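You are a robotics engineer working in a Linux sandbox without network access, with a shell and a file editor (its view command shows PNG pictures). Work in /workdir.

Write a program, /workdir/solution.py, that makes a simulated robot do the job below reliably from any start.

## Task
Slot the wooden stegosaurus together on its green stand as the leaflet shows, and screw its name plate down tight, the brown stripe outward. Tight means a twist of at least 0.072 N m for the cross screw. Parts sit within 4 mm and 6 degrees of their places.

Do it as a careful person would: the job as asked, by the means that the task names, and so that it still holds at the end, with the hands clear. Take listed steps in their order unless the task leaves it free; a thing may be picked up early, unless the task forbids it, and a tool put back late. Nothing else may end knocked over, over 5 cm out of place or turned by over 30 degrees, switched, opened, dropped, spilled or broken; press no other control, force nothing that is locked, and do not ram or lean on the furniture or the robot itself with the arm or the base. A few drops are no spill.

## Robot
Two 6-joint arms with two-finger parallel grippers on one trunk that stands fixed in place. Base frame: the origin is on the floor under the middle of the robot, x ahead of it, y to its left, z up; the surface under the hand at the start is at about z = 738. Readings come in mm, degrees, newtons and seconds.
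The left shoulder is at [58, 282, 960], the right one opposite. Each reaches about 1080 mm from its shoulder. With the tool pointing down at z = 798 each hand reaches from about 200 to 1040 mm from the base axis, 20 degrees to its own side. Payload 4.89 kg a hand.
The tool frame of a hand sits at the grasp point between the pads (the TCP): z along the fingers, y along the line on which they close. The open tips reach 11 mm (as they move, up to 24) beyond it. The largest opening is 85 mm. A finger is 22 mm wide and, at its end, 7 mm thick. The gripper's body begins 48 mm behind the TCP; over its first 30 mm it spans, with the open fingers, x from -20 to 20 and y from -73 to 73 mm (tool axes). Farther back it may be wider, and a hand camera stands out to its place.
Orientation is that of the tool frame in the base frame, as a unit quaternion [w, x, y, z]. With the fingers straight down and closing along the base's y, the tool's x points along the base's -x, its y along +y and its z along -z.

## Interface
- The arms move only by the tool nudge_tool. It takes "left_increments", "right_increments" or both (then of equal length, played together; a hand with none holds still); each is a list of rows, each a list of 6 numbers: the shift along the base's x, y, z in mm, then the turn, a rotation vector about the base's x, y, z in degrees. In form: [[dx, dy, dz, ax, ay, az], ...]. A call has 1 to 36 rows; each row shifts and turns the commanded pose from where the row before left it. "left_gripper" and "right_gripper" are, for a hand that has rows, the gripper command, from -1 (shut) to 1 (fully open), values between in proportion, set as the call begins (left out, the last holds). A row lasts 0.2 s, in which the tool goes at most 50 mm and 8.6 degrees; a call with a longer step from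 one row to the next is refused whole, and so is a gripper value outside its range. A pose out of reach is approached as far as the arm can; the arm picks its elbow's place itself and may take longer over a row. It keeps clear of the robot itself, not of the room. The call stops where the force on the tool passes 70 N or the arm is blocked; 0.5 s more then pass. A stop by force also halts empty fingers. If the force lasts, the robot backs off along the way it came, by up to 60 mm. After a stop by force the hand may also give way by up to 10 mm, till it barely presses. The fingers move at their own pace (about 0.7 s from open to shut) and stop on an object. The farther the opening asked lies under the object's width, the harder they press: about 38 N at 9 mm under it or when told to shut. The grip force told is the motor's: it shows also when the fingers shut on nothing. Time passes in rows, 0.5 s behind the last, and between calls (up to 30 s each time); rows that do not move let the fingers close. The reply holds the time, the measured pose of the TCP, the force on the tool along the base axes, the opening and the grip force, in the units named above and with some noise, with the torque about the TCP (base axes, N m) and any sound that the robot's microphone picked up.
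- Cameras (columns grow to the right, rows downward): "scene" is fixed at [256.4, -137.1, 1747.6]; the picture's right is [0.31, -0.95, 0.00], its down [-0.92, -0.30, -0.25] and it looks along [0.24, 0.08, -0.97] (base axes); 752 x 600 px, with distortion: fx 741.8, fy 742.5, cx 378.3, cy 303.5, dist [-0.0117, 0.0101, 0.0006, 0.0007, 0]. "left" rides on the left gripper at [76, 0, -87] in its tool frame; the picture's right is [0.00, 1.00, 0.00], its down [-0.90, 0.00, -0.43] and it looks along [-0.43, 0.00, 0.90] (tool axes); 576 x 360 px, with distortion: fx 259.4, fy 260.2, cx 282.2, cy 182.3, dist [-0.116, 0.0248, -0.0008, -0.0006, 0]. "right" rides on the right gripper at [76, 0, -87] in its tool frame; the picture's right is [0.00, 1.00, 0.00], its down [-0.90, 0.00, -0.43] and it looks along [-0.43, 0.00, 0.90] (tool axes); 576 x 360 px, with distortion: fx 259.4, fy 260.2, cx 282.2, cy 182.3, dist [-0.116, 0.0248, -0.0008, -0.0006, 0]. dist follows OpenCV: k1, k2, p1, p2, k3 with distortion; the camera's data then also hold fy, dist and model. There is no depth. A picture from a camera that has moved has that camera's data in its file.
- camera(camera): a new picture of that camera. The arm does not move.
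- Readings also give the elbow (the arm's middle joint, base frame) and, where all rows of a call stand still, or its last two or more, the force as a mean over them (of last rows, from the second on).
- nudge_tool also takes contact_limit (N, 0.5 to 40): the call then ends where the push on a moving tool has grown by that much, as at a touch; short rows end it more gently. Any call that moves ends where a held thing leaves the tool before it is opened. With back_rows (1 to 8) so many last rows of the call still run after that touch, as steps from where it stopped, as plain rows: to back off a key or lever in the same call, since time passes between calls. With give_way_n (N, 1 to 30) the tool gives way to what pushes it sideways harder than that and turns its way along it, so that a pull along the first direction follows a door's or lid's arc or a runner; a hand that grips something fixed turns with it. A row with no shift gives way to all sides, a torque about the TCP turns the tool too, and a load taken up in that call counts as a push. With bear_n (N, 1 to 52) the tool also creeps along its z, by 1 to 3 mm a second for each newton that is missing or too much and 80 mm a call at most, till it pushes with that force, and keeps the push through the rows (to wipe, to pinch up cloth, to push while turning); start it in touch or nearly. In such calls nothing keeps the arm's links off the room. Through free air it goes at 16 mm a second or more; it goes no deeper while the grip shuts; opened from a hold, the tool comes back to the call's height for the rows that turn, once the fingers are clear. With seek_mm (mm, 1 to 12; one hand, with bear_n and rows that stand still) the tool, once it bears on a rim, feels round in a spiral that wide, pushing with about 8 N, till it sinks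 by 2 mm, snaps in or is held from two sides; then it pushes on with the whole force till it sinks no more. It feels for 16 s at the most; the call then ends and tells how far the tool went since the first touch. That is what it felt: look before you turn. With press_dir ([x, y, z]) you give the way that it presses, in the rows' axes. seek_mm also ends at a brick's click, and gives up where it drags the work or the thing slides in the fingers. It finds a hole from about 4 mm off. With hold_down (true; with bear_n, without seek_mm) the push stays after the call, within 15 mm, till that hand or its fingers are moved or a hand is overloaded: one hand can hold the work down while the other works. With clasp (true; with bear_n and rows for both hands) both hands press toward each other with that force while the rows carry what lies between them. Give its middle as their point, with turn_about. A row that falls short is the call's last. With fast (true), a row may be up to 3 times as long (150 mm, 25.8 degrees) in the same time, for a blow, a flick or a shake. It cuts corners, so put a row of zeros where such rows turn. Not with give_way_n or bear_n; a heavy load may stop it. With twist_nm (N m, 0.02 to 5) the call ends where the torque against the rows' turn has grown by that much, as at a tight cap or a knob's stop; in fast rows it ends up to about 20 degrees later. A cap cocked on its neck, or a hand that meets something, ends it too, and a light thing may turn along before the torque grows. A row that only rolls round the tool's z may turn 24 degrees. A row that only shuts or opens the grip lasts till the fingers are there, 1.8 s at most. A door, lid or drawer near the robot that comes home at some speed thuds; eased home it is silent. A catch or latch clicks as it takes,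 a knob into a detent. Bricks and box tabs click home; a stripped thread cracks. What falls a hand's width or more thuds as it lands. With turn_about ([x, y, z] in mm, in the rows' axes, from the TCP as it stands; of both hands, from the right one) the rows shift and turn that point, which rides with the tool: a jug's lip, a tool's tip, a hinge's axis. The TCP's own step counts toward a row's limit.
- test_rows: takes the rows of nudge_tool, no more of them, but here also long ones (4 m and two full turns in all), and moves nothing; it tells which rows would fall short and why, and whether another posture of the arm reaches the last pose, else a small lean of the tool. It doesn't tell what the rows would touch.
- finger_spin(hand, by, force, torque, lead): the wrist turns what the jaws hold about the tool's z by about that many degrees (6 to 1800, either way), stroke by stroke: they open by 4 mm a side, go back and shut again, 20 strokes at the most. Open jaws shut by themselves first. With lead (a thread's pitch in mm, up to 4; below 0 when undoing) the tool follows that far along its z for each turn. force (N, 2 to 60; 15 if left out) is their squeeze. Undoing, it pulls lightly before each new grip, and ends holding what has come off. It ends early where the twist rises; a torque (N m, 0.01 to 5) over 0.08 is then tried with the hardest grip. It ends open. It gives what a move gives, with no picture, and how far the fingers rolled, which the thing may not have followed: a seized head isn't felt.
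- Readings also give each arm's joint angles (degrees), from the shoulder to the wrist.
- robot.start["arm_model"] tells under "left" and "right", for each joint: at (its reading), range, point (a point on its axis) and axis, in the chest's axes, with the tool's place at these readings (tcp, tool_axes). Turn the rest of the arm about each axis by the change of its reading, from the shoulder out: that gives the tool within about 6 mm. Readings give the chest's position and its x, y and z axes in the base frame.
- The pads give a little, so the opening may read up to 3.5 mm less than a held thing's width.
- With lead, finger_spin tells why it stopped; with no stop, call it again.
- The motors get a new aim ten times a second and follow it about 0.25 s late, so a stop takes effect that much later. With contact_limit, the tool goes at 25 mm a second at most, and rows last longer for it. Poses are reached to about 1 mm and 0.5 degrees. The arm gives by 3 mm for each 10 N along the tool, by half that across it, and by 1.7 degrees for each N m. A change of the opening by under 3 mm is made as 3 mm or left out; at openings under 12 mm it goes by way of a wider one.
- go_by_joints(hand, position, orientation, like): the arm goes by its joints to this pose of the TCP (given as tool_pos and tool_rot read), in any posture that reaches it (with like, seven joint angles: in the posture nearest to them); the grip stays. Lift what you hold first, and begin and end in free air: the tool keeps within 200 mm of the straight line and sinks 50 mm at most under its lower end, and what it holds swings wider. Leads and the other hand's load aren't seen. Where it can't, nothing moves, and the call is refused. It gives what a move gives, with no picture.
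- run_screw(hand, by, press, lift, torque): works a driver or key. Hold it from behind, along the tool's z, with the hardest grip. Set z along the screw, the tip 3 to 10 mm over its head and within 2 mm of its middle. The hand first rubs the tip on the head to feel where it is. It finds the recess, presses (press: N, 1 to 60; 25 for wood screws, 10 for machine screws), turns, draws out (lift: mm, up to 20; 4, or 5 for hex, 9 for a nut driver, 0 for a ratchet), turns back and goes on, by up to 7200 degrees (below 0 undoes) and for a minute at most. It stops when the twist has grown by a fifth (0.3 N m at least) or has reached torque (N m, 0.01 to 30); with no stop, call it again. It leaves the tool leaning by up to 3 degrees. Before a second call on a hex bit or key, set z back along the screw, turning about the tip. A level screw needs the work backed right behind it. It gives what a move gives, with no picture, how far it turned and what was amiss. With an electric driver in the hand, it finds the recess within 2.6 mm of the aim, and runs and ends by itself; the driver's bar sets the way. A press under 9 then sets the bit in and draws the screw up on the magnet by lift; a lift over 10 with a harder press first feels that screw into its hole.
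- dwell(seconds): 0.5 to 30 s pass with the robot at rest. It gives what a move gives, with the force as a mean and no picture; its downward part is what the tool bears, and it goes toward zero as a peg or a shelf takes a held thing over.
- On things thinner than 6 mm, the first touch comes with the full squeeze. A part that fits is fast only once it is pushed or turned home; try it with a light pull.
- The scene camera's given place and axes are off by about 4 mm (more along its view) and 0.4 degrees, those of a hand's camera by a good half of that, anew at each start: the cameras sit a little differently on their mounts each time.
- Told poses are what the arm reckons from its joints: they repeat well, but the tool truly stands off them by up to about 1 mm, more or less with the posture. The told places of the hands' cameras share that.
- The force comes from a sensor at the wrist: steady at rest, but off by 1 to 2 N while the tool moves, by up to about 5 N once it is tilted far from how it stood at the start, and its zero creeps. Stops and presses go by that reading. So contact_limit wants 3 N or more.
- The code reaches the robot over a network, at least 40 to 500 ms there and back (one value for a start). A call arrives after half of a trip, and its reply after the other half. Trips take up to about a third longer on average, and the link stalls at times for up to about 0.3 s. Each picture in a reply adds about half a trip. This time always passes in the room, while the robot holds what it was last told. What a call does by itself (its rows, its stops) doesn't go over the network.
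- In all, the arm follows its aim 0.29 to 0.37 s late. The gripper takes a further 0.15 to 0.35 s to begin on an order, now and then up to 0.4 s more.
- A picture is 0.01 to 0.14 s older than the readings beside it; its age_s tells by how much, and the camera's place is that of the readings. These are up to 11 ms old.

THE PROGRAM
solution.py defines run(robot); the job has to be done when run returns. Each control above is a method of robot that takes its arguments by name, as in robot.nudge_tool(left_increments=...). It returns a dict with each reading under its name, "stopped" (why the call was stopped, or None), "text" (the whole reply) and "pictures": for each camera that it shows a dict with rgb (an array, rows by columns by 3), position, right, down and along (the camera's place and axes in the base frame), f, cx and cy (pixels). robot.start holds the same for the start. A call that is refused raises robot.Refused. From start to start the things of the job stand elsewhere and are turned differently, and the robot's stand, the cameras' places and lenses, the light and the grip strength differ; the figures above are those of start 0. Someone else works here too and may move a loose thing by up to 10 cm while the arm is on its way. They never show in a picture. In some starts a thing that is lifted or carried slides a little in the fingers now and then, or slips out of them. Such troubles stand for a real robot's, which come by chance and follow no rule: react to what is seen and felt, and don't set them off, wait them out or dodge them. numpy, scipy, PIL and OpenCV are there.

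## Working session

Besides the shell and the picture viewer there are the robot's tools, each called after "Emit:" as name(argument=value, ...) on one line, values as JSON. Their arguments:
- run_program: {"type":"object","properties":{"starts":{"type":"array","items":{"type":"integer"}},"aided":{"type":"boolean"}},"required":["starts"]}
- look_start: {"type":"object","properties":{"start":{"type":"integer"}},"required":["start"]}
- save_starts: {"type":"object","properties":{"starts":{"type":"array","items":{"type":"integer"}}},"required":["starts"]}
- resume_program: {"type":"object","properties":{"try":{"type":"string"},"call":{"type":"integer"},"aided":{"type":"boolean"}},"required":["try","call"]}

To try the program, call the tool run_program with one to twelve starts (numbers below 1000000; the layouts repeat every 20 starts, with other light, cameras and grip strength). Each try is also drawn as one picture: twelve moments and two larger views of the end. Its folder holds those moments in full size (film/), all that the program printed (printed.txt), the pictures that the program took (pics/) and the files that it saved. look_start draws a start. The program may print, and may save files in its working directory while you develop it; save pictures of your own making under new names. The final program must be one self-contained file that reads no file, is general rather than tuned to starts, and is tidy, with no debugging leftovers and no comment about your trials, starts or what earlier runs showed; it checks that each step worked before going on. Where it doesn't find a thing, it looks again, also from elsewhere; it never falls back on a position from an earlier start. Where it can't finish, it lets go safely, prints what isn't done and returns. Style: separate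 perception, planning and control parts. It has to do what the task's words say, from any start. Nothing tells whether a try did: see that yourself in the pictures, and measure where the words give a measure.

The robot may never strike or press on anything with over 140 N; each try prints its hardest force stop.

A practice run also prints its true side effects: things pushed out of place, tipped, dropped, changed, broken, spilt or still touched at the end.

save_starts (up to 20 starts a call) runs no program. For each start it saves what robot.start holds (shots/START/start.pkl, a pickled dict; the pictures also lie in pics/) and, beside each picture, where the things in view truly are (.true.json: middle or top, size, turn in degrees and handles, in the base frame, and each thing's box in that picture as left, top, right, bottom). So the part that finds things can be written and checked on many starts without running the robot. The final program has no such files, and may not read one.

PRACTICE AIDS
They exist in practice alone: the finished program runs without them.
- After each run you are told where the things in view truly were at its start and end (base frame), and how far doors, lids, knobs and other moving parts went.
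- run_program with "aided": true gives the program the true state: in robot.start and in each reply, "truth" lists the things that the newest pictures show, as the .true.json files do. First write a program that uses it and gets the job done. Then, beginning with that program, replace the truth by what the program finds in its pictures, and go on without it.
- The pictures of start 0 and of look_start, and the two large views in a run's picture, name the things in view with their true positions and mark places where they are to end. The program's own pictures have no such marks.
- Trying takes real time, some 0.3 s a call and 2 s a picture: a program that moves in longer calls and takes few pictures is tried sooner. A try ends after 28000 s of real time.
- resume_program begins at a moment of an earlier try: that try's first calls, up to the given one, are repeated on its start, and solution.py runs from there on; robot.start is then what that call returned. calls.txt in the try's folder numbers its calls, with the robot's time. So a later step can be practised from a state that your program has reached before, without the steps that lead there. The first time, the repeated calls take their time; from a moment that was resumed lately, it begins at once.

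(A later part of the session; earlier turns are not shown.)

```bash
cd /workdir/w; cat src/55_lookout.py src/60_job.py src/70_run.py
```

```text
class Lookout:
    """Takes the cameras about, and keeps the world up to date with what they see."""

    STOCK = ("leaflet", "backbone", "backbone rest", "orange rib", "yellow rib", "red rib", "blue rib", "tail spikes",
             *RACKS, "tall legs", "short legs", "screwdriver", "fittings stand", "name plate", "head")
    OVERVIEW = [(180, 80, 440), (180, 70, 450), (180, 55, 450)]

    def __init__(self, rig):
        self.rig, self.world = rig, rig.world
        self.screw_places, self.examined = [], []

    def survey(self):
        """Calibrates both cameras on the stand and finds the things around it."""
        pictures = []
        for arm in self.rig.arms:
            arm.move(Room(self.world, arm).above(arm.pose, max(self.world.table + 340, arm.pose[2, 3])), opening=FULL_OPENING)
        for arm in self.rig.arms:
            self.rig.park(self.world.other(arm))
            pictures += self._calibrate(arm) + self._sweep(arm)
        chart = Chart(pictures, self.middle, 480)
        for name in self.STOCK:
            body = find(name, chart, self.world)
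            if body:
                self.world.enter(body)
        for body in self.world.besides():
            self.world.enter(body)
        self.world.fence_off()
        self.screw_places = self._screw_places(pictures, self.middle, 430, thorough=False)

    def _screw_places(self, pictures, middle, span, thorough=True):
        """Where screws may lie: on the table or, in a thorough search, on the things that stand on it."""
        bodies = [body for body in self.world.besides() if not body.lost]
        on_table = glints(pictures, middle, min(span, 430), bodies, thorough)
        on_tops = [place for body in bodies if thorough and body.name in ("stand", *HOLDERS.values())
                   for place in blots(pictures, body, bodies)[:2] if norm(place - middle) < span]
        places = [place for place in on_table[:2] + on_tops + on_table[2:]
                  if np.all(np.abs(apply(inverse(self.world.bench), place)[:2]) < (330, 430))]
        return sorted(places, key=lambda place: (sum(norm(place - other) < 15 for other in self.examined), norm(place - middle) > 45))

    @property
    def middle(self):
        return np.r_[self.world.bodies["stand"].middle[:2], self.world.table + LYING_HEIGHT]

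    def _stand_places(self, arm):
        level = self.world.table + STAND_HEIGHT
        if "stand" in self.world.bodies:
            yield self.world.bodies["stand"].pose[:3, 3]
        yield from green_patches([Picture(data) for data in self.rig.robot.start["pictures"].values()], level)[:3]
        for y in (0, 300, -300):
            yield from green_patches(self.rig.look(arm, [650, y, level], self.OVERVIEW), level)[:2]

    def _calibrate(self, arm):
        for place in self._stand_places(arm):
            _TAG[0] = "cal" #DEV
            pictures = self.rig.look(arm, place, self.OVERVIEW)
            stand = pictures and find_stand(pictures[0], place, self.world.table)
            if not stand:
                continue
            for yaw, elevation in ((-160, 88), (-90, 65), (0, 65), (45, 88), (90, 65)):
                stations = [(arm.outward * yaw + 180, elevation, 250), (180, 80, 250), (180, 65, 250)]
                pictures += self.rig.look(arm, stand.pose[:3, 3], stations, yaws=[arm.outward * yaw], subject=self.world.bodies.get("stand"))
            if calibrate(stand, pictures, 6) is None:
                continue
            stand.pose[2, 3] = self._touch(arm, stand.pose[:3, 3])
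            correction = calibrate(stand, pictures, 0)
            if correction is not None:
                arm.correction, arm.offset = correction, finger_offset(arm, pictures)
                note("fingers", arm.offset) #DEV
                self.world.table = self.world.enter(stand).pose[2, 3] - STAND_HEIGHT
                return pictures
        raise Trouble("the stand wasn't found")

    def _touch(self, arm, place):
        """The height at which the shut fingers meet a top at about this place, if they get there."""
        contact = pointing_down(place + finger_reach(0) * UP, arm.outward * 90)
        way = [Room(self.world, arm).above(contact, contact[2, 3] + height) for height in (120, 25)]
        if gap(way[1], contact)[0] > 45 or arm.chain.solve(way[1]) is None:
            return place[2]
        self.rig.travel(arm, way[0], opening=0)
        arm.move(way[1])
        touched = arm.feel(raised(way[1], -20)) or arm.feel(raised(way[1], -31), 1.0)
        height = arm.pose[2, 3] - finger_reach(0)
        note("touch", height, place[2], touched, arm.force) #DEV
        arm.move(way[1], way[0])
        arm.set_fingers(FULL_OPENING)
        return height if touched and abs(height - place[2]) < 5 else place[2]

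    def _sweep(self, arm, swing=0):
        """Pictures of the arm's half of the table."""
        _TAG[0] = "sweep" #DEV
        ahead = bearing(self.world.bodies["stand"].pose[:3, 0]) % 180 - 90
        yaw, pictures = ahead + arm.outward * swing, []
        for forward, sideways, elevation in ((-100, 90, 80), (-70, 290, 70), (110, 290, 65), (140, 90, 65)):
            place = self.middle + forward * heading(ahead) + arm.outward * sideways * heading(ahead + 90)
            stations = [(yaw + 180, elevation, 300), (yaw + 180, 88, 300), (180, 60, 330)]
            pictures += self.rig.look(arm, place + 30 * UP, stations, yaws=[yaw, yaw + 30, yaw - 30], share=0)
        return pictures

    def close_ups(self, points, distance, share=0.7):
        """Pictures of the points from several sides, by the nearer hand if it gets there."""
        _TAG[0] = "close" #DEV
        points = np.atleast_2d(points)
        for arm in sorted(self.rig.free_arms(), key=lambda arm: -arm.outward * points[0, 1]):
            self.rig.make_room(arm, points[0])
            pictures = []
            for azimuth in (180, 60, -60):
                stations = [(azimuth + swing, elevation, distance * scale) for scale in (1, 1.4)
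                            for elevation in (65, 80, 50) for swing in (0, 35, -35)]
                pictures += self.rig.look(arm, points, stations, share=share)
            if pictures:
                return pictures
        return []

    def _searches(self, place):
        """Ever wider sets of pictures, each with the middle and the span of what it covers."""
        if place is not None:
            place = np.r_[place[:2], self.middle[2]]
            yield self.close_ups(place + 60 * UP, 230), place, 220
        for swing in (0, -70, 70):
            pictures = []
            for arm in self.rig.free_arms():
                self.rig.park(self.world.other(arm))
                pictures += self.rig.look(arm, self.middle + 130 * UP, [(180 + swing, 80, 300)], share=0) + self._sweep(arm, swing)
            yield pictures, self.middle, 480

    def locate(self, name):
        """The body of that name, which is searched for unless its place is known."""
        known = self.world.bodies.get(name)
        if known and not known.lost:
            return known
        searches = self._searches(known.middle if known else None)
        body = self._search_screw(name, searches) if shape_of(name) is SHAPES["screw"] else self._search_part(name, searches)
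        if not body:
            raise Trouble(f"the {name} wasn't found")
        return self.world.enter(body)

    def _find_again(self, name, chart):
        """Finds a thing, and takes one that is alike at both ends not to have been turned round."""
        body, known = find(name, chart, self.world, fallen=name in SEATS), self.world.bodies.get(name)
        if body and known and name in ("stand", *RACKS) and gap(body.pose, known.pose)[1] > 90:
            body.pose = body.pose @ turn(z=180)
        return body

    def _search_part(self, name, searches):
        known = self.world.bodies.get(name)
        for pictures, middle, span in searches:
            if pictures:
                chart = Chart(pictures, middle, span)
                root = known and known.base and self._find_again(known.root.name, chart)
                if root:
                    self.world.enter(root)
                body = self._find_again(name, chart)
                note_truth(name) #DEV
                if body:
                    return body
        return None

    def _search_screw(self, name, searches):
        known, plate, home = self.world.bodies.get(name), self.world.bodies.get("name plate"), SEATS[name].goals(self.world)[0]
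        if known and plate and gap(known.pose, home)[0] < 30 and is_filled(name, plate, self.inspect([plate])) and not plate.lost:
            return Body(name, known.shape, home)
        fresh = (place for pictures, middle, span in searches if pictures
                 for place in self._screw_places(pictures, middle, span)[:5])
        noted = (self.screw_places.pop(0) for _ in range(len(self.screw_places) * (not known)))
        for place in itertools.chain(noted, fresh):
            screw = find_screw(name, place, self.close_ups(place + circle(16, sides=6) @ np.eye(3)[:2], 150), self.world.besides(known))
            note_truth("cross") #DEV
            if screw:
                return screw
            self.examined.append(place)
        return None

    def inspect(self, parts):
        """Fits parts that sit on the stand anew, and gives the pictures; those that aren't there count as lost."""
        stand = self.locate("stand")
        points = np.vstack([part.cloud[::10] for part in parts])
        pictures = self.close_ups(points, max(200.0, 0.75 * norm(np.ptp(points, axis=0))), share=0.25)
        if not pictures:
            return []
        fit_root(stand, pictures, [], self.world)
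        if evidence(stand, pictures, self.world.besides()) < LIKELY:
            raise Missing(stand)
        for part in parts:
            fit_play(part, pictures, self.world)
            part.lost = evidence(part, pictures, self.world.besides()) < LIKELY
            note("inspected", part.name, evidence(part, pictures, self.world.besides()), inverse(SEATS[part.name].nearest(self.world, part)) @ part.pose) #DEV
        return pictures


# ======================================================================================
# Control: handling the parts
# ======================================================================================

class Handler:
    """Takes things, passes them from hand to hand and sets them down."""

    def __init__(self, rig, lookout):
        self.rig, self.world, self.lookout = rig, rig.world, lookout
        self.towed = set()

    def fetch(self, part, goals, rise):
        """Gets the part into a hand that can take it to one of the goals, and gives that last stage."""
        plan = Carry(self.world, part, goals, rise).plan()
        if not plan:
            self.bring_nearer(part, goals, rise)
            plan = Carry(self.world, part, goals, rise).plan()
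        if not plan:
            raise Trouble(f"no hand can take the {part.name} there")
        note("plan", part.name, *[x for s in plan for x in (s.hand.side, s.grip.tool, s.grip.cost)]) #DEV
        self.take(plan[0].hand, part, plan[0].grip)
        if len(plan) > 1:
            self.hand_over(*plan)
        return plan[-1]

    def bring_nearer(self, part, goals, rise):
        if any(arm.load is part for arm in self.rig.arms):
            self.unload()
            raise Missing(part)
        stage = stopover(self.world, part, goals, rise)
        if stage:
            note("stopover", stage.hand.side, stage.grip.tool, stage.pose) #DEV
            self.take(stage.hand, part, stage.grip)
            self.set_down(stage.hand, stage.pose)
            self.lookout.locate(part.name)
        else:
            self.tow(part.root)

    def tow(self, holder):
        stage = holder.name == "backbone rest" and holder not in self.towed and towing(self.world, self.lookout.locate(holder.name))
        if stage:
            self.seize(stage.hand, holder, stage.grip, 10)
            self.towed.add(holder)
            stage.hand.load = None
            start = stage.hand.pose
            stage.hand.feel(shift(*stage.pose[:3, 3] - holder.pose[:3, 3]) @ start, 3.0, 8.0)
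            self.world.move(holder, stage.hand.pose @ inverse(start) @ holder.pose)
            stage.hand.let_go()
            stage.hand.move(raised(stage.hand.pose @ shift(z=-15), 15))

    def seize(self, arm, part, grip, hover=Carry.LIFT):
        _TAG[0] = "take " + part.name #DEV
        self.rig.make_room(arm, part.middle)
        arm.set_fingers(grip.opening)
        self.rig.travel(arm, raised(part.pose @ grip.tool, hover))
        before = part.pose #DEV
        score = refit(part, [self.rig.picture(arm)], self.world)
        note("hover", part.name, score, part.pose, inverse(before) @ part.pose); note_truth(part.name) #DEV
        if score < 0.7 * LIKELY or not self.close_in(arm, part, grip, -UP):
            raise Missing(part)

    @staticmethod
    def close_in(arm, part, grip, way):
        """Brings the open fingers round the part along this way, shuts them and tells whether they hold it."""
        def past(distance):
            return shift(*distance * way) @ part.pose @ grip.tool

        if arm.settle(past(-2.5 * grip.low), way):
            return False
        if grip.low:
            advance = finger_reach(grip.width) - finger_reach(grip.opening) + (0.2 if grip.width == SHANK else 0.8)
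            if arm.feel(past(advance + 3.5), 1.0, 3.0):
                note("low", (arm.pose - past(advance))[:3, 3] @ way) #DEV
                part.pose = shift(*way * ((arm.pose - past(advance))[:3, 3] @ way)) @ part.pose
            arm.follow([past(0)])
        return arm.grasp(part, grip)

    def take(self, arm, part, grip):
        if arm.load is not part:
            grip.tried_by.append(arm)
            base, helper = part.base, self.world.other(arm)
            fast = part.root.name == "stand" and SEATS[part.name].bite >= SOCKET_DEPTH
            self.seize(arm, part, grip)
            if fast and not self.rig.steady(helper, part):
                part.base = base
                arm.let_go()
                raise Trouble(f"the work can't be held while the {part.name} is pulled out")
            arm.move(raised(arm.pose, 16), step=4.0)
            arm.lift(Carry.LIFT - 16)
            helper.unpin()

    def hand_over(self, first, second):
        giver, taker, part = first.hand, second.hand, first.hand.load
        _TAG[0] = "pass " + part.name #DEV
        self.rig.travel(giver, first.pose @ inverse(giver.hold))
        taker.set_fingers(second.grip.opening)
        self.rig.travel(taker, part.pose @ second.grip.tool @ shift(z=-Carry.STAND_OFF))
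        sight_offer(giver, self.rig.picture(giver), self.rig.picture(taker), self.world)
        if not self.close_in(taker, part, second.grip, taker.pose[:3, 2]):
            taker.set_fingers(second.grip.opening)
            taker.move(taker.pose @ shift(z=-Carry.STAND_OFF), step=10.0)
            raise Trouble(f"the {part.name} didn't pass to the {taker.side} hand")
        giver.let_go()
        giver.move(giver.pose @ shift(z=-Carry.STAND_OFF), step=10.0)
        self.rig.park(giver)

    def set_down(self, arm, pose):
        """Lowers the load till it touches the table at about this pose."""
        tool = pose @ inverse(arm.hold)
        self.rig.travel(arm, raised(tool, Carry.LIFT))
        if not arm.feel(raised(tool, 4)):
            arm.feel(raised(tool, -15), 1.0, 3.0)
        arm.load.lost = True
        arm.let_go()
        arm.lift()

    def unload(self):
        """Lays what the hands hold on the bare table."""
        for arm in self.rig.arms:
            for spot in free_spots(self.world, arm.load, 25) if arm.load else ():
                part, room = arm.load, Room(self.world, arm, alone=True)
                poses = [pointing_down(spot, yaw) @ arm.hold for yaw in range(-150, 151, 30)]
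                poses = [raised(pose, spot[2] - apply(pose, part.shape.cloud)[:, 2].min()) for pose in poses]
                free = [pose for pose in poses if room.clearance(raised(pose, 10) @ inverse(arm.hold)) > 7]
                if free:
                    self.set_down(arm, free[0])
                    break

    def straighten(self, rib):
        """Takes a rib that sits askew by its top and sets it right, and the backbone along with it."""
        base, goal = rib.base, rightful_pose(self.world, rib.name)
        for stage in Carry(self.world, rib, [goal], Carry.LIFT).direct() or ():
            self.seize(stage.hand, rib, stage.grip)
            rib.base = base
            stage.hand.feel(raised(rightful_pose(self.world, rib.name), -0.5) @ inverse(stage.hand.hold), 0.5, 8.0)
            stage.hand.let_go()
            stage.hand.lift()

    def press_home(self, part):
        """Pushes on a part that stands too high in its seat."""
        _TAG[0] = "press " + part.name #DEV
        levers = part.name in OVERHANGING
        middle = part.root.pose[1, 3] * levers
        for arm in sorted(self.rig.free_arms(), key=lambda arm: -arm.outward * (part.pose[1, 3] - middle)):
            helper = self.world.other(arm)
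            self.rig.make_room(arm, part.middle)
            if levers:
                self.rig.park(arm)
                arm.set_fingers(0)
                arm.bound = next((pose for _, pose in pressing_ways(Room(self.world, arm, alone=True), part)), None)
            force = 16.0 if not levers or self.rig.steady(helper, part) else 5.0
            arm.bound = None
            pressed = self.rig.bear_on(arm, part, force)
            arm.unpin()
            helper.unpin()
            if pressed:
                return


# ======================================================================================
# The job
# ======================================================================================

class Job:
    """Works through the leaflet's steps, and through each one again until it has worked."""

    SCREWS = ("screw 1", "screw 2")
    RIBS = ("red rib", "orange rib", "yellow rib", "blue rib")
    WOODWORK = ("short legs", "tall legs", "backbone", *RIBS, "tail spikes", "head")
    ATTEMPTS = 10
    ATTEMPTS = 6 #DEV

    def __init__(self, robot):
        self.rig = Rig(robot)
        self.world, self.lookout = self.rig.world, Lookout(self.rig)
        self.handler = Handler(self.rig, self.lookout)
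        self.steps = [("survey", "kit"), ("fit", "name plate"), *itertools.product(("find", "fit", "tighten"), self.SCREWS),
                      ("put back", "screwdriver"), ("reach", "backbone"), *itertools.product(("fit", "check"), self.WOODWORK),
                      *[("straighten", rib) for rib in self.RIBS]]
        self.actions = {"survey": lambda _: self.lookout.survey(), "find": self.lookout.locate, "fit": self.fit, "put back": self.fit,
                        "tighten": self.tighten, "reach": self.get_in_reach, "check": self.check, "straighten": self.straighten}
        self.inspected, self.jammed, self.driver_as_found = False, None, None

    def do(self):
        while self.steps and self.persist(*self.steps[0]):
            self.steps.pop(0)
        for action in (self.handler.unload, *[functools.partial(self.rig.park, arm) for arm in self.rig.arms * 2]):
            with contextlib.suppress(Trouble):
                action()
        self.steps = self.steps[:1] #DEV
        print("Not done: " + ", ".join(map(" ".join, self.steps)) if self.steps else "All done.")

    def persist(self, verb, name):
        for _ in range(self.ATTEMPTS):
            try:
                note("STEP", verb, name) #DEV
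                self.actions[verb](name)
                return True
            except Trouble as trouble:
                note("TROUBLE", trouble) #DEV
                reason = trouble
                self.rig.back_off()
        print(f"Couldn't {verb} the {name}: {reason}.")
        return False

    def fit(self, name):
        seat = SEATS[name]
        self.lookout.locate(self.lookout.locate(seat.base).root.name)
        for mate in seat.mates:
            self.fit(mate)
        part = self.lookout.locate(name)
        if part.base is not self.world.bodies[seat.base] or not self.is_in_line(part) or part is self.jammed:
            self.inspected, self.jammed = False, None
            if any(arm.load not in (None, part) for arm in self.rig.arms):
                self.handler.unload()
            stage = self.handler.fetch(part, self.goals_of(part), seat.rise)
            FITTINGS.get(name, RibFitting)(self.rig, stage.hand, seat, stage.pose).do()
        if name in self.WOODWORK and seat.height(self.world, part) > 2:
            self.press_home(part)
        if not self.is_in_line(part):
            raise Trouble(f"the {name} doesn't sit right")

    def goals_of(self, part):
        """The poses that the part may end in; the screwdriver is to be turned as it was, if that can be done."""
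        seat = SEATS[part.name]
        if part.name == "screwdriver":
            former = [seat.nearest(self.world, self.driver_as_found)]
            if Carry(self.world, part, former, seat.rise).direct():
                return former
        return seat.goals(self.world)

    def press_home(self, part):
        """A part that doesn't yield to a push is jammed, and has to be fitted anew unless another one rests on it."""
        seat = SEATS[part.name]
        self.inspected = False
        self.handler.press_home(part)
        self.lookout.inspect([*map(self.world.bodies.get, seat.mates), part])
        if part.lost or seat.height(self.world, part) > 3:
            if not any(part.name in SEATS[other.name].mates for other in self.world.group(part.root)[1:]):
                self.jammed = None if part.lost else part
            raise Trouble(f"the {part.name} isn't home")

    def is_in_line(self, part):
        seat = SEATS[part.name]
        if part.name != "name plate" or any(body.name in self.SCREWS for body in self.world.group(part.root)):
            return seat.has_entered(self.world, part)
        holes = np.array([(-HOLE_X, 0, 0), (HOLE_X, 0, 0)])
        return norm((apply(part.pose, holes) - apply(seat.nearest(self.world, part), holes))[:, :2]).max() < 2.2

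    def tighten(self, name):
        self.lookout.locate("stand")
        screw, driver = self.world.bodies[name], self.lookout.locate("screwdriver")
        self.driver_as_found = self.driver_as_found or copy.copy(driver)
        if screw.lost or not screw.base or any(arm.load is driver and Tightening.has_slid(arm) for arm in self.rig.arms):
            self.fit("screwdriver")
            self.fit(name)
        seat = Tightening.seat_on(screw)
        stage = self.handler.fetch(driver, seat.goals(self.world), seat.rise)
        Tightening(self.rig, stage.hand, screw, stage.pose).do()

    def get_in_reach(self, name):
        """Draws the holder of a part that is too far off nearer, while nothing on the stand is in the way of that."""
        seat, part = SEATS[name], self.lookout.locate(name)
        if not Carry(self.world, part, seat.goals(self.world), seat.rise).plan():
            self.handler.tow(part.root)

    def inspect(self):
        if not self.inspected:
            self.lookout.inspect([self.world.bodies[part] for part in self.WOODWORK if self.world.bodies[part].root.name == "stand"])
            self.inspected = True

    def check(self, name):
        self.inspect()
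        self.fit(name)

    def straighten(self, name):
        self.check(name)
        rib = self.world.bodies[name]
        points = np.array([(0, 0, 0), rib.shape.middle])
        if norm(apply(rib.pose, points) - apply(rightful_pose(self.world, name), points)).max() > 2:
            self.inspected = False
            self.handler.straighten(rib)
            self.check(name)


def run(robot):
    Job(robot).do()
```

```bash
cd /workdir/w; sed -n 95,274p src/30_vision.py; cat lib.py
```

```text
    def open_view(self):
        """1 for each pixel that the robot doesn't cover."""
        mask = np.ones(self.size[::-1], np.float32)
        for block, _ in self.screens:
            self.blank(mask, block.skin(15))
        return cv2.erode(mask, np.ones((9, 9), np.uint8), borderValue=0)

    def tint(self, colour):
        """For each pixel, from 0 to 1, how well it has this colour."""
        if colour not in self._tints:
            hue, saturation, value = cv2.split(cv2.cvtColor(cv2.GaussianBlur(self.rgb, (0, 0), 0.7), cv2.COLOR_RGB2HSV))
            first, last, low, high, dim = COLOURS[colour]
            hue = (hue + 30) % 360 - 30
            match = ramp(hue, first - 1.5, first + 1.5) * ramp(hue, last + 1.5, last - 1.5) * ramp(value, 0.8 * dim, 1.2 * dim)
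            match *= ramp(saturation, low - 0.05, low + 0.05) * ramp(saturation, high + 0.1, high)
            self._tints = dict(list(self._tints.items())[-2:] + [(colour, match)])
        return self._tints[colour]


class Trace:
    """A body's edges as a picture should show them, and what that picture has across each of them."""

    STEP = 0.5

    def __init__(self, body, picture, others, reach):
        shape, rotation = body.shape, body.pose[:3, :3]
        self.body, self.picture = body, picture
        sight = unit(apply(inverse(body.pose), picture.eye) - shape.points)
        left, right = (sight * shape.left).sum(1), (sight * shape.right).sum(1)
        outline = (left > 0) != (right > 0)
        keep = outline | (shape.sharp & (np.minimum(left, right) > 0.15))
        keep &= np.abs((sight * shape.tangents).sum(1)) < 0.985
        keep[keep] = picture.shows(apply(body.pose, shape.points[keep]), {body, *others})
        self.points = apply(body.pose, shape.points[keep])
        if not len(self.points):
            return
        self.outline = outline[keep]
        self.pixels = picture.project(self.points)
        along = unit(picture.project(self.points + 0.1 * shape.tangents[keep] @ rotation.T) - self.pixels)
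        outward = picture.project(self.points + 0.1 * (shape.left + shape.right)[keep] @ rotation.T) - self.pixels
        self.normals = along[:, ::-1] * (1, -1)
        self.normals[(self.normals * outward).sum(1) < 0] *= -1
        self.offsets = np.arange(-np.ceil(reach), np.ceil(reach) + 0.1, self.STEP)
        self._read(along, self.outline & shape.tinted[keep])

    def _read(self, along, tinted):
        across, along = self.normals[:, None], along[:, None]
        line = self.pixels[:, None] + self.offsets[:, None] * across
        inner, outer = ([sample(self.picture.rgb, line + side * across + k * along) for k in (-1.2, 0, 1.2)]
                        for side in (-0.75, 0.75))
        level = (sum(inner) + sum(outer)).mean(2) / 6 + 40
        self.contrast = norm(sum(outer) - sum(inner)) / 3 / level
        sideways = norm(inner[2] + outer[2] - inner[0] - outer[0]) / 3.2 / level
        clean = np.maximum(self.contrast - sideways, 0)
        self.merit = clean / (clean + 0.08)
        if self.body.shape.colour:
            tint = self.picture.tint(self.body.shape.colour)
            inside, outside = sample(tint, line - 1.5 * across), sample(tint, line + 1.5 * across)
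            self.merit *= np.where(tinted[:, None], 0.5 + 0.8 * inside - 0.35 * outside, 0.8)

    def pull(self):
        """For each sample, the pixels that it moves along its normal for a mm along each base axis."""
        moved = self.picture.project(self.points[:, None] + 0.1 * np.eye(3)) - self.pixels[:, None]
        return 10 * (moved * self.normals[:, None]).sum(2)

    def nearest(self, spread):
        """For each sample, the offset of the best edge near it and that edge's merit."""
        c, rows = self.contrast, np.arange(len(self.points))
        peaks = (c[:, 1:-1] >= c[:, :-2]) & (c[:, 1:-1] > c[:, 2:])
        merit = self.merit[:, 1:-1] * peaks
        best = np.argmax(merit * np.exp(-0.5 * (self.offsets[1:-1] / spread) ** 2), axis=1)
        before, at, after = c[rows, best], c[rows, best + 1], c[rows, best + 2]
        between = np.clip(0.5 * (after - before) / np.maximum(2 * at - before - after, 1e-6), -0.5, 0.5)
        return self.offsets[best + 1] + self.STEP * between, merit[rows, best]


def traces_of(bodies, pictures, others, reach):
    traces = [Trace(body, picture, others, reach) for body in bodies for picture in pictures]
    return [trace for trace in traces if len(trace.points)]


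class Freedom:
    """Bodies or cameras that a fit may move as one, by about so much along and about each axis.

    The axes are given in the frame of the first mover; with separately, in each mover's own.
    """

    def __init__(self, movers, spread, axes=np.eye(4), separately=False):
        self.movers, self.axes, self.separately = list(movers), axes, separately
        self.free = np.flatnonzero(spread)
        self.spread = np.array(spread, float)[self.free]

    def _frame(self, mover):
        return (mover if self.separately else self.movers[0]).pose @ self.axes

    def slope(self, trace, pull):
        for mover, sign in ((trace.body, 1), (trace.picture, -1)):
            if mover in self.movers:
                pose = self._frame(mover)
                moment = np.radians(np.cross(trace.points - pose[:3, 3], pull))
                return sign * np.c_[pull @ pose[:3, :3], moment @ pose[:3, :3]][:, self.free] * self.spread
        return np.zeros((len(pull), len(self.free)))

    def move(self, amounts):
        twist = np.zeros(6)
        twist[self.free] = amounts * self.spread
        step = shift(*twist[:3]) @ turn(*twist[3:])
        for mover, pose in [(mover, self._frame(mover)) for mover in self.movers]:
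            mover.pose = pose @ step @ inverse(pose) @ mover.pose
            mover.pose = frame(mover.pose[:3, 3], mover.pose[:3, 2], mover.pose[:3, 1])


class Fit:
    """Moves bodies and cameras, within their freedoms, till the bodies' edges lie on those in the pictures."""

    def __init__(self, bodies, pictures, freedoms, others=()):
        self.bodies, self.pictures, self.freedoms = bodies, pictures, freedoms
        self.others = {*bodies, *others}
        self.moved = np.zeros(sum(len(freedom.free) for freedom in freedoms))

    def _linearised(self, reach):
        traces = traces_of(self.bodies, self.pictures, self.others, reach)
        pulls = [trace.pull() for trace in traces]
        rows = [np.hstack([f.slope(trace, pull) for f in self.freedoms]) for trace, pull in zip(traces, pulls)]
        return traces, np.vstack(rows) if rows else None

    def _move(self, step):
        self.moved += step
        for freedom in self.freedoms:
            freedom.move(step[:len(freedom.free)])
            step = step[len(freedom.free):]

    def search(self, tries=500):
        """Tries moves all over the freedoms' range, then ever nearer to the best ones."""
        traces, slope = self._linearised(1)
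        if not traces:
            return self
        reach = float(np.clip(2.5 * np.percentile(norm(slope), 90), 4, 36))
        traces, slope = self._linearised(reach)
        random = np.random.default_rng(0)
        chosen = random.permutation(len(slope))[:500]
        merit, slope = np.vstack([trace.merit for trace in traces])[chosen].astype(np.float32), slope[chosen]
        merit[:, [0, -1]] = 0
        best, width = np.zeros((1, len(self.moved))), 1.0
        for _ in range(9):
            blur = max(0.8, 0.12 * width * reach)
            smooth = cv2.GaussianBlur(merit, (2 * int(3 * blur) + 1, 1), blur)
            moves = best[random.integers(len(best), size=tries)] + width * random.normal(size=(tries, best.shape[1]))
            moves = np.vstack([best, moves])
            columns = np.clip(np.rint(moves @ slope.T / Trace.STEP).astype(int) + merit.shape[1] // 2, 0, merit.shape[1] - 1)
            scores = smooth[np.arange(len(slope)), columns].mean(1) - 0.002 * ((moves + self.moved) ** 2).sum(1)
            best, width = moves[np.argsort(-scores)[:20]], width * 0.6
        self._move(best[0])
        return self

    def refine(self, spreads=(1.5, 1.0, 0.8)):
        """Least squares on the nearest edges, which are looked for within these spreads (pixels) in turn."""
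        for spread in spreads:
            traces, slope = self._linearised(2.5 * spread + 1)
            if not traces:
                break
            offsets, merit = map(np.concatenate, zip(*[trace.nearest(spread) for trace in traces]))
            step = np.zeros_like(self.moved)
            for _ in range(5):
                weights = merit ** 2 / (1 + ((offsets - slope @ step) / (0.5 * spread)) ** 2) ** 2
                normal = (slope.T * weights) @ slope + np.eye(len(step))
                step = np.linalg.solve(normal, (slope.T * weights) @ offsets - self.moved)
            self._move(step)
        return self


def agreement(body, pictures, others=()):
    """From 0 to about 0.8: how well the pictures bear out the edges that they should show of the body."""
    found = [trace.nearest(1.0) for trace in traces_of([body], pictures, others, 3)]
    if not found:
        return 0.0
    offsets, merit = map(np.concatenate, zip(*found))
    return float((merit * np.exp(-0.5 * (offsets / 0.7) ** 2)).sum() / (len(merit) + 8))

import glob as _g
from u import *
for _f in sorted(_g.glob('/workdir/w/src/*.py')): exec(compile(open(_f).read(),_f,'exec'))
np.set_printoptions(precision=2,suppress=True,linewidth=170)
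def mkpic(l,corr=None):
    sc=[];corr=corr or l.get('corr')
    for h in('left','right'):
        T=tool(l,h);B=hand_blocks(float(np.clip(round(l['st'][h+'_width']),0,85)))
        if h==l['h']:B=B[:-3]
        sc+=[(b.moved(T),(.4 if i<2 else 2) if h==l['h'] else (.8 if i<2 else 2.5)) for i,b in enumerate(B)]
    p=Picture(l['pic'],corr[l['h']] if corr else np.eye(4),sc);p.h=l['h'];return p
NAMES={'dinosaur stand':'stand','short leg frame':'short legs','tall leg frame':'tall legs','tail spike piece':'tail spikes','dinosaur backbone':'backbone','dinosaur head':'head','stubby screwdriver':'screwdriver','stegosaurus leaflet':'leaflet','cross screw':'screw'}
def true_bodies(L):
    B={}
    for l in L:
        for t in l['truth'] or []:
            n=NAMES.get(t['name'],t['name']);y=t['yaw']
            if n=='slotted stand': n='long rack' if t['size'][1]>150 else 'short rack';y+=90
            if n not in SHAPES: continue
            s=SHAPES[n];T=shift(*t['centre'])@turn(z=y)@shift(*-s.middle)
            if n=='screwdriver': T=shift(*-4*heading(y)-UP)@T@turn(z=15)
            if n=='screw':
                T=shift(*t['centre'])@turn(z=y);n='screw 1' if 'screw 1' not in B or gap(B['screw 1'].pose,T)[0]<5 else 'screw 2'
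            B[n]=Body(n,s,T)
    return B
def note(*a): pass
S14=['014_start%d'%s for s in(21,23,24,28,29,31,33,35,37,38)]
def overlay(p,bodies,others=(),k=3,pad=12,maxw=760):
    tr=traces_of(bodies,[p],{*bodies,*others},3)
    if not tr: return np.zeros((10,10,3),np.uint8)
    px=np.vstack([t.pixels for t in tr]);lo=np.maximum(px.min(0)-pad,0).astype(int);hi=np.minimum(px.max(0)+pad,p.size).astype(int)
    k=min(k,maxw/max(hi-lo))
    im=cv2.resize(np.clip(p.rgb,0,255).astype(np.uint8)[lo[1]:hi[1],lo[0]:hi[0]],None,fx=k,fy=k,interpolation=cv2.INTER_CUBIC)
    for t in tr:
        o,m=t.nearest(1.)
        for q,oo,mm in zip(t.pixels,o,m):
            c=(0,255,0) if abs(oo)<.5 and mm>.25 else (255,255,0) if abs(oo)<1 and mm>.25 else (255,0,255)
            x,y=np.round((q-lo+.5)*k-.5).astype(int); im[max(y,0):y+2,max(x,0):x+2]=c
    return im
def pp(T): return '[%.2f %.2f %.2f | %.2f %.2f %.2f]'%(*T[:3,3],*Rotation.from_matrix(T[:3,:3]).as_euler('xyz',degrees=True))
def face(l,name,ur,vr,res=.15,gain=1.,axis=0,T=None):
    """rectified view of a flat part's near face; axis = its thin axis"""
    p=mkpic(l);T=l['bodies'][name] if T is None else T
    A,B=np.meshgrid(np.arange(*ur,res),np.arange(vr[1],vr[0],-res));s=2.5*np.sign(apply(inverse(T),p.eye)[axis])
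    P=np.dstack([A*0+s,A,B] if axis==0 else [A,A*0+s,B])
    im=np.clip(cv2.remap(p.rgb,np.float32(p.project(apply(T,P))),None,cv2.INTER_CUBIC)*gain,0,255).astype(np.uint8)
    S=shape_of(name).points
    for q in S[np.abs(S[:,axis]-s)<.01]: cv2.circle(im,(int((q[1-axis]-ur[0])/res),int((vr[1]-q[2])/res)),1,(255,0,255),-1)
    return im
def world_at(r,i,L=None):
    import pickle
    L=L or log(r);l=L[i];st=pickle.load(open('/workdir/runs/%s/start.pkl'%r,'rb'))
    w=World([Hand(s,st) for s in ('left','right')]);w.table=l['table']
    for n,T in l['bodies'].items(): w.bodies[n]=Body(n,shape_of(n),T)
    for n,b in l['bases'].items(): w.bodies[n].base=w.bodies.get(b)
    w.fence_off()
    for a in w.hands:
        a.correction=l['corr'][a.side]
        if a.side in l['loads']: a.load,a.hold=w.bodies[l['loads'][a.side][0]],l['loads'][a.side][1];a.gripped=a.hold
        a.read(l['st'])
    return w
```

```bash
cd /workdir/w; cat src/46_room.py
```

```text
class Hand:
    """The state of an arm: its gripper, its camera, its load and the pose that it is bound for.

    Hold is the load's pose in the tool frame as last seen, and gripped the one that it had when it was taken or last slid.
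    """

    LINK_RADIUS = 58.0

    def __init__(self, side, start):
        self.side, self.outward = side, 1 if side == "left" else -1
        chest = frame(start["chest position"], start["chest axes"][2], start["chest axes"][1])
        self.chain = Chain(start["arm_model"][side], chest)
        self.load = self.hold = self.gripped = self.bound = None
        self.offset = np.eye(4)
        self.read(start)
        self.lens = start["pictures"][side]
        self.mount, self.correction = inverse(self.pose) @ camera_pose(self.lens), np.eye(4)

    def read(self, reply):
        told = shift(*reply[f"{self.side}_tool_pos"])
        told[:3, :3] = Rotation.from_quat(np.roll(reply[f"{self.side}_tool_rot"], -1)).as_matrix()
        self.pose = told @ self.offset
        self.width = float(reply[f"{self.side}_width"])
        self.opening = float(np.clip(round(self.width), 0, FULL_OPENING))
        self.force = np.array(reply[f"{self.side}_contact_force"], float)
        self.torque = np.array(reply[f"{self.side}_torque"], float)
        if self.load:
            self.load.pose = self.pose @ self.hold

    def limbs(self, joints):
        """Points along the middle of the upper arm, of the forearm and of the wrist."""
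        corners = self.chain.forward(joints)[1]
        upper_arm = [corners[0], corners[1], corners[2] + corners[1] - corners[0], corners[2]]
        return [np.vstack([np.linspace(a, b, int(norm(b - a) / 40) + 2) for a, b in zip(line, line[1:])])
                for line in (upper_arm, corners[2:4], corners[3:])]

    def balls(self, pose):
        """The arm as an obstacle: rows of x, y, z and radius."""
        limbs = np.vstack(self.limbs(self.chain.solve(pose, strict=False)))
        return np.vstack([as_balls(apply(pose, hand_skin(self.opening)), 8), as_balls(limbs, self.LINK_RADIUS + 15)])

    def screens(self, other, pose=None):
        """The blocks of both hands that may stand in the view of this one's camera."""
        pose = self.pose if pose is None else pose
        own = [(block.moved(pose), 0.4 if i < 2 else 2.0) for i, block in enumerate(hand_blocks(self.opening)[:-3])]
        return own + [(block.moved(other.pose), 0.8 if i < 2 else 2.5) for i, block in enumerate(hand_blocks(other.opening))]


def as_balls(points, radius):
    return np.c_[points, np.full(len(points), radius)]


class World:
    """All that is known: the height of the table, the bodies by name, and the two hands."""

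    def __init__(self, hands):
        self.hands, self.table, self.bodies = hands, USUAL_TABLE, {}
        self.bench = shift(600, 0, USUAL_TABLE)
        self.fence = as_balls(np.linspace((0, 0, 700), (0, 0, 1300), 20), 60)

    def fence_off(self):
        """Marks the workplaces to either side as taken: by low things in front and by tall ones at the back."""
        stand, leaflet = self.bodies["stand"], self.bodies.get("leaflet")
        yaws = [bearing(body.pose[:3, 0]) % 180 - 90 for body in (stand, leaflet) if body]
        self.bench = shift(*stand.middle[:2], self.table) @ turn(z=np.mean(yaws))
        grid = itertools.product(range(-160, 480, 40), range(460, 800, 40), range(0, 300, 40), (1, -1))
        points = [(x, side * y, z) for x, y, z, side in grid if z < 1.4 * (x - 150) or (z == 0 and y > 500)]
        self.fence = np.vstack([self.fence, as_balls(apply(self.bench, points), 30)])

    def parking(self, hand, far=False):
        x, y, height = (330, 720, 380) if far else (430, 480, 340)
        return pointing_down([x, hand.outward * y, self.table + height])

    def other(self, hand):
        return self.hands[hand is self.hands[0]]

    def besides(self, *bodies):
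        return [body for body in self.bodies.values() if body not in bodies]

    def group(self, body):
        """The body, followed by all that it bears."""
        return [body] + [rider for other in self.bodies.values() if other.base is body for rider in self.group(other)]

    def move(self, body, pose):
        motion = pose @ inverse(body.pose)
        for member in self.group(body):
            moved = motion @ member.pose
            member.pose = frame(moved[:3, 3], moved[:3, 2], moved[:3, 1])

    def enter(self, body):
        """Takes note of a body that was found and of what it sits in; what it bore is taken to have moved with it."""
        known = self.bodies.setdefault(body.name, body)
        self.move(known, body.pose)
        known.base, known.lost = None, False
        holder, seat = self.bodies.get(HOLDERS.get(body.name)), SEATS.get(body.name)
        if holder and known.pose[2, 2] > 0.99 and holder.shape.box.moved(holder.pose).distance([known.pose[:3, 3]])[0] < 0:
            known.base = holder
        elif seat and seat.is_ready(self) and seat.has_entered(self, known):
            known.base = self.bodies[seat.base]
        return known


class Room:
    """The free space of one hand: among the bodies and the other arm, which is taken to be parked if the hand is alone."""

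    MARGIN = 14.0

    def __init__(self, world, hand, without=(), alone=False):
        self.world, self.hand = world, hand
        bodies = world.besides(hand.load, *without)
        balls = [as_balls(body.cloud, 12 if body.name == "leaflet" else 0) for body in bodies]
        other = world.other(hand)
        poses = [world.parking(other)] if alone else [other.pose, other.bound]
        self.balls = np.vstack([world.fence, *balls, *[other.balls(pose) for pose in poses if pose is not None]])

    def clearance(self, pose, opening=None, loaded=True):
        """The least distance from the arm and its load to anything else; far below zero out of reach."""
        hand = self.hand
        joints = hand.chain.solve(pose)
        if joints is None:
            return -1000.0
        opening = hand.opening if opening is None else opening
        upper_arm, forearm, wrist = hand.limbs(joints)
        skin, links = apply(pose, hand_skin(opening)), np.vstack([forearm, wrist])
        least = min(skin[:, 2].min(), links[:, 2].min() - hand.LINK_RADIUS) - self.world.table
        least = min(least, min(cdist(skin, upper_arm).min(), cdist(wrist, upper_arm).min() - hand.LINK_RADIUS) - 85)
        high = self.balls[self.balls[:, 2] + self.balls[:, 3] > links[:, 2].min() - 2 * hand.LINK_RADIUS]
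        if len(high):
            least = min(least, (cdist(links, high[:, :3]) - high[:, 3]).min() - hand.LINK_RADIUS)
        points = apply(inverse(pose), self.balls[:, :3])
        for block in hand_blocks(opening):
            near = norm(points - block.middle) - self.balls[:, 3] < block.radius + 2 * self.MARGIN
            if near.any():
                least = min(least, (block.distance(points[near]) - self.balls[near, 3]).min())
        if hand.load and loaded:
            shape, points = hand.load.shape, apply(inverse(hand.hold), points)
            near = shape.box.distance(points) - self.balls[:, 3] < 2 * self.MARGIN
            least = (cdist(shape.cloud, points[near]) - self.balls[near, 3]).min(initial=least)
            least = min(least, apply(pose @ hand.hold, shape.cloud)[:, 2].min() - self.world.table)
        return float(min(least, 2 * self.MARGIN))

    def is_free(self, start, end, margin):
        return all(self.clearance(pose) >= margin for pose in self.hand.chain.way(start, end, 22, 12))

    def above(self, pose, height):
        """The pose at that height, drawn in or pushed out as far as the arm's reach demands."""
        inward = unit((self.hand.chain.points[0] - pose[:3, 3]) * (1, 1, 0))
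        for distance in (0, 15, 30, -30, 60, -60, 100, 150):
            higher = shift(*(distance * inward + (height - pose[2, 3]) * UP)) @ pose
            if self.hand.chain.solve(higher) is not None:
                return higher
        return pose

    def route(self, goal, start=None):
        """The corners of a free way to the goal, as low as may be, or None."""
        start = self.hand.pose if start is None else start
        leave, arrive = (min(self.clearance(pose) - 1.5, self.MARGIN / 2) for pose in (start, goal))
        if arrive < -3:
            return None
        short = gap(start, goal)[0] < 60
        if self.is_free(start, goal, min(leave, arrive) if short else self.MARGIN):
            return [goal]
        lowest = max(start[2, 3], goal[2, 3])
        for height in np.arange(lowest, max(lowest + 1, self.world.table + 430), 30):
            up, over = self.above(start, height), self.above(goal, height)
            if self.is_free(up, over, self.MARGIN) and self.is_free(start, up, leave) and self.is_free(over, goal, arrive):
                return [up, over, goal]
        return None

    def way_out(self):
        """For a hand that is hemmed in by the other arm, the corners of a way aside, to where it isn't; else none."""
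        start, parking = self.hand.pose, self.world.parking(self.hand)
        if self.route(parking):
            return []
        toward, leave = bearing((parking - start)[:3, 3]), min(self.clearance(start) - 1.5, self.MARGIN / 3)
        for distance, swing, rise in itertools.product((60, 130, 220), (0, 45, -45, 90, -90, 135, -135), (40, 0, 90)):
            aside = shift(*distance * heading(toward + swing) + rise * UP) @ start
            for corner in (blend(start, aside, 0.5), raised(start, rise)) if self.clearance(aside) > self.MARGIN else ():
                if self.is_free(start, corner, leave) and self.is_free(corner, aside, leave) and self.route(parking, aside):
                    return [corner, aside]
        return []

    def _outlooks(self, target, eye, yaws):
        """Tool poses that have the target in view from this eye, each with a cost."""
        mount = self.hand.mount
        for yaw, across, down in itertools.product(yaws, (0, -0.45, 0.45), (-0.15, -0.38)):
            upright = pointing_down([0, 0, 0], yaw)
            ray, wanted = (upright @ mount)[:3, :3] @ unit([across, down, 1]), unit(target - eye)
            lean = angle_between(ray, wanted)
            if lean < 50:
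                pose = turn(*unit(np.cross(ray, wanted)) * lean) @ upright
                pose = shift(*(eye - (pose @ mount)[:3, 3])) @ pose
                yield lean / 30 + 1.5 * abs(across) - down + gap(pose, self.hand.pose)[1] / 120, pose

    def viewpoint(self, points, stations, subject=None, share=0.7, yaws=range(-180, 180, 30)):
        """A free pose from which the hand's camera sees that share of the points, else the most, else None.

        A station is the camera's bearing, elevation and distance from the points; earlier ones are preferred.
        """
        target, hand = (points.min(0) + points.max(0)) / 2, self.hand
        options = []
        for rank, (azimuth, elevation, distance) in enumerate(stations):
            eye = target + distance * (np.cos(np.radians(elevation)) * heading(azimuth) + np.sin(np.radians(elevation)) * UP)
            outlooks = sorted(self._outlooks(target, eye, yaws), key=lambda option: option[0])[:14]
            options += [(cost + 0.4 * rank, pose) for cost, pose in outlooks]
        best, most = None, 0.0 if share else -1.0
        for _, pose in sorted(options, key=lambda option: option[0]):
            if self.clearance(pose) < self.MARGIN + 2 or hand.chain.solve(pose)[2] > 150:
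                continue
            camera = Camera(hand.lens, pose @ hand.mount, hand.screens(self.world.other(hand), pose))
            seen = camera.shows(points, self.world.besides(subject)).mean()
            if seen > most + 0.05 and self.route(pose):
                best, most = pose, seen
                if seen >= share:
                    break
        return best
```

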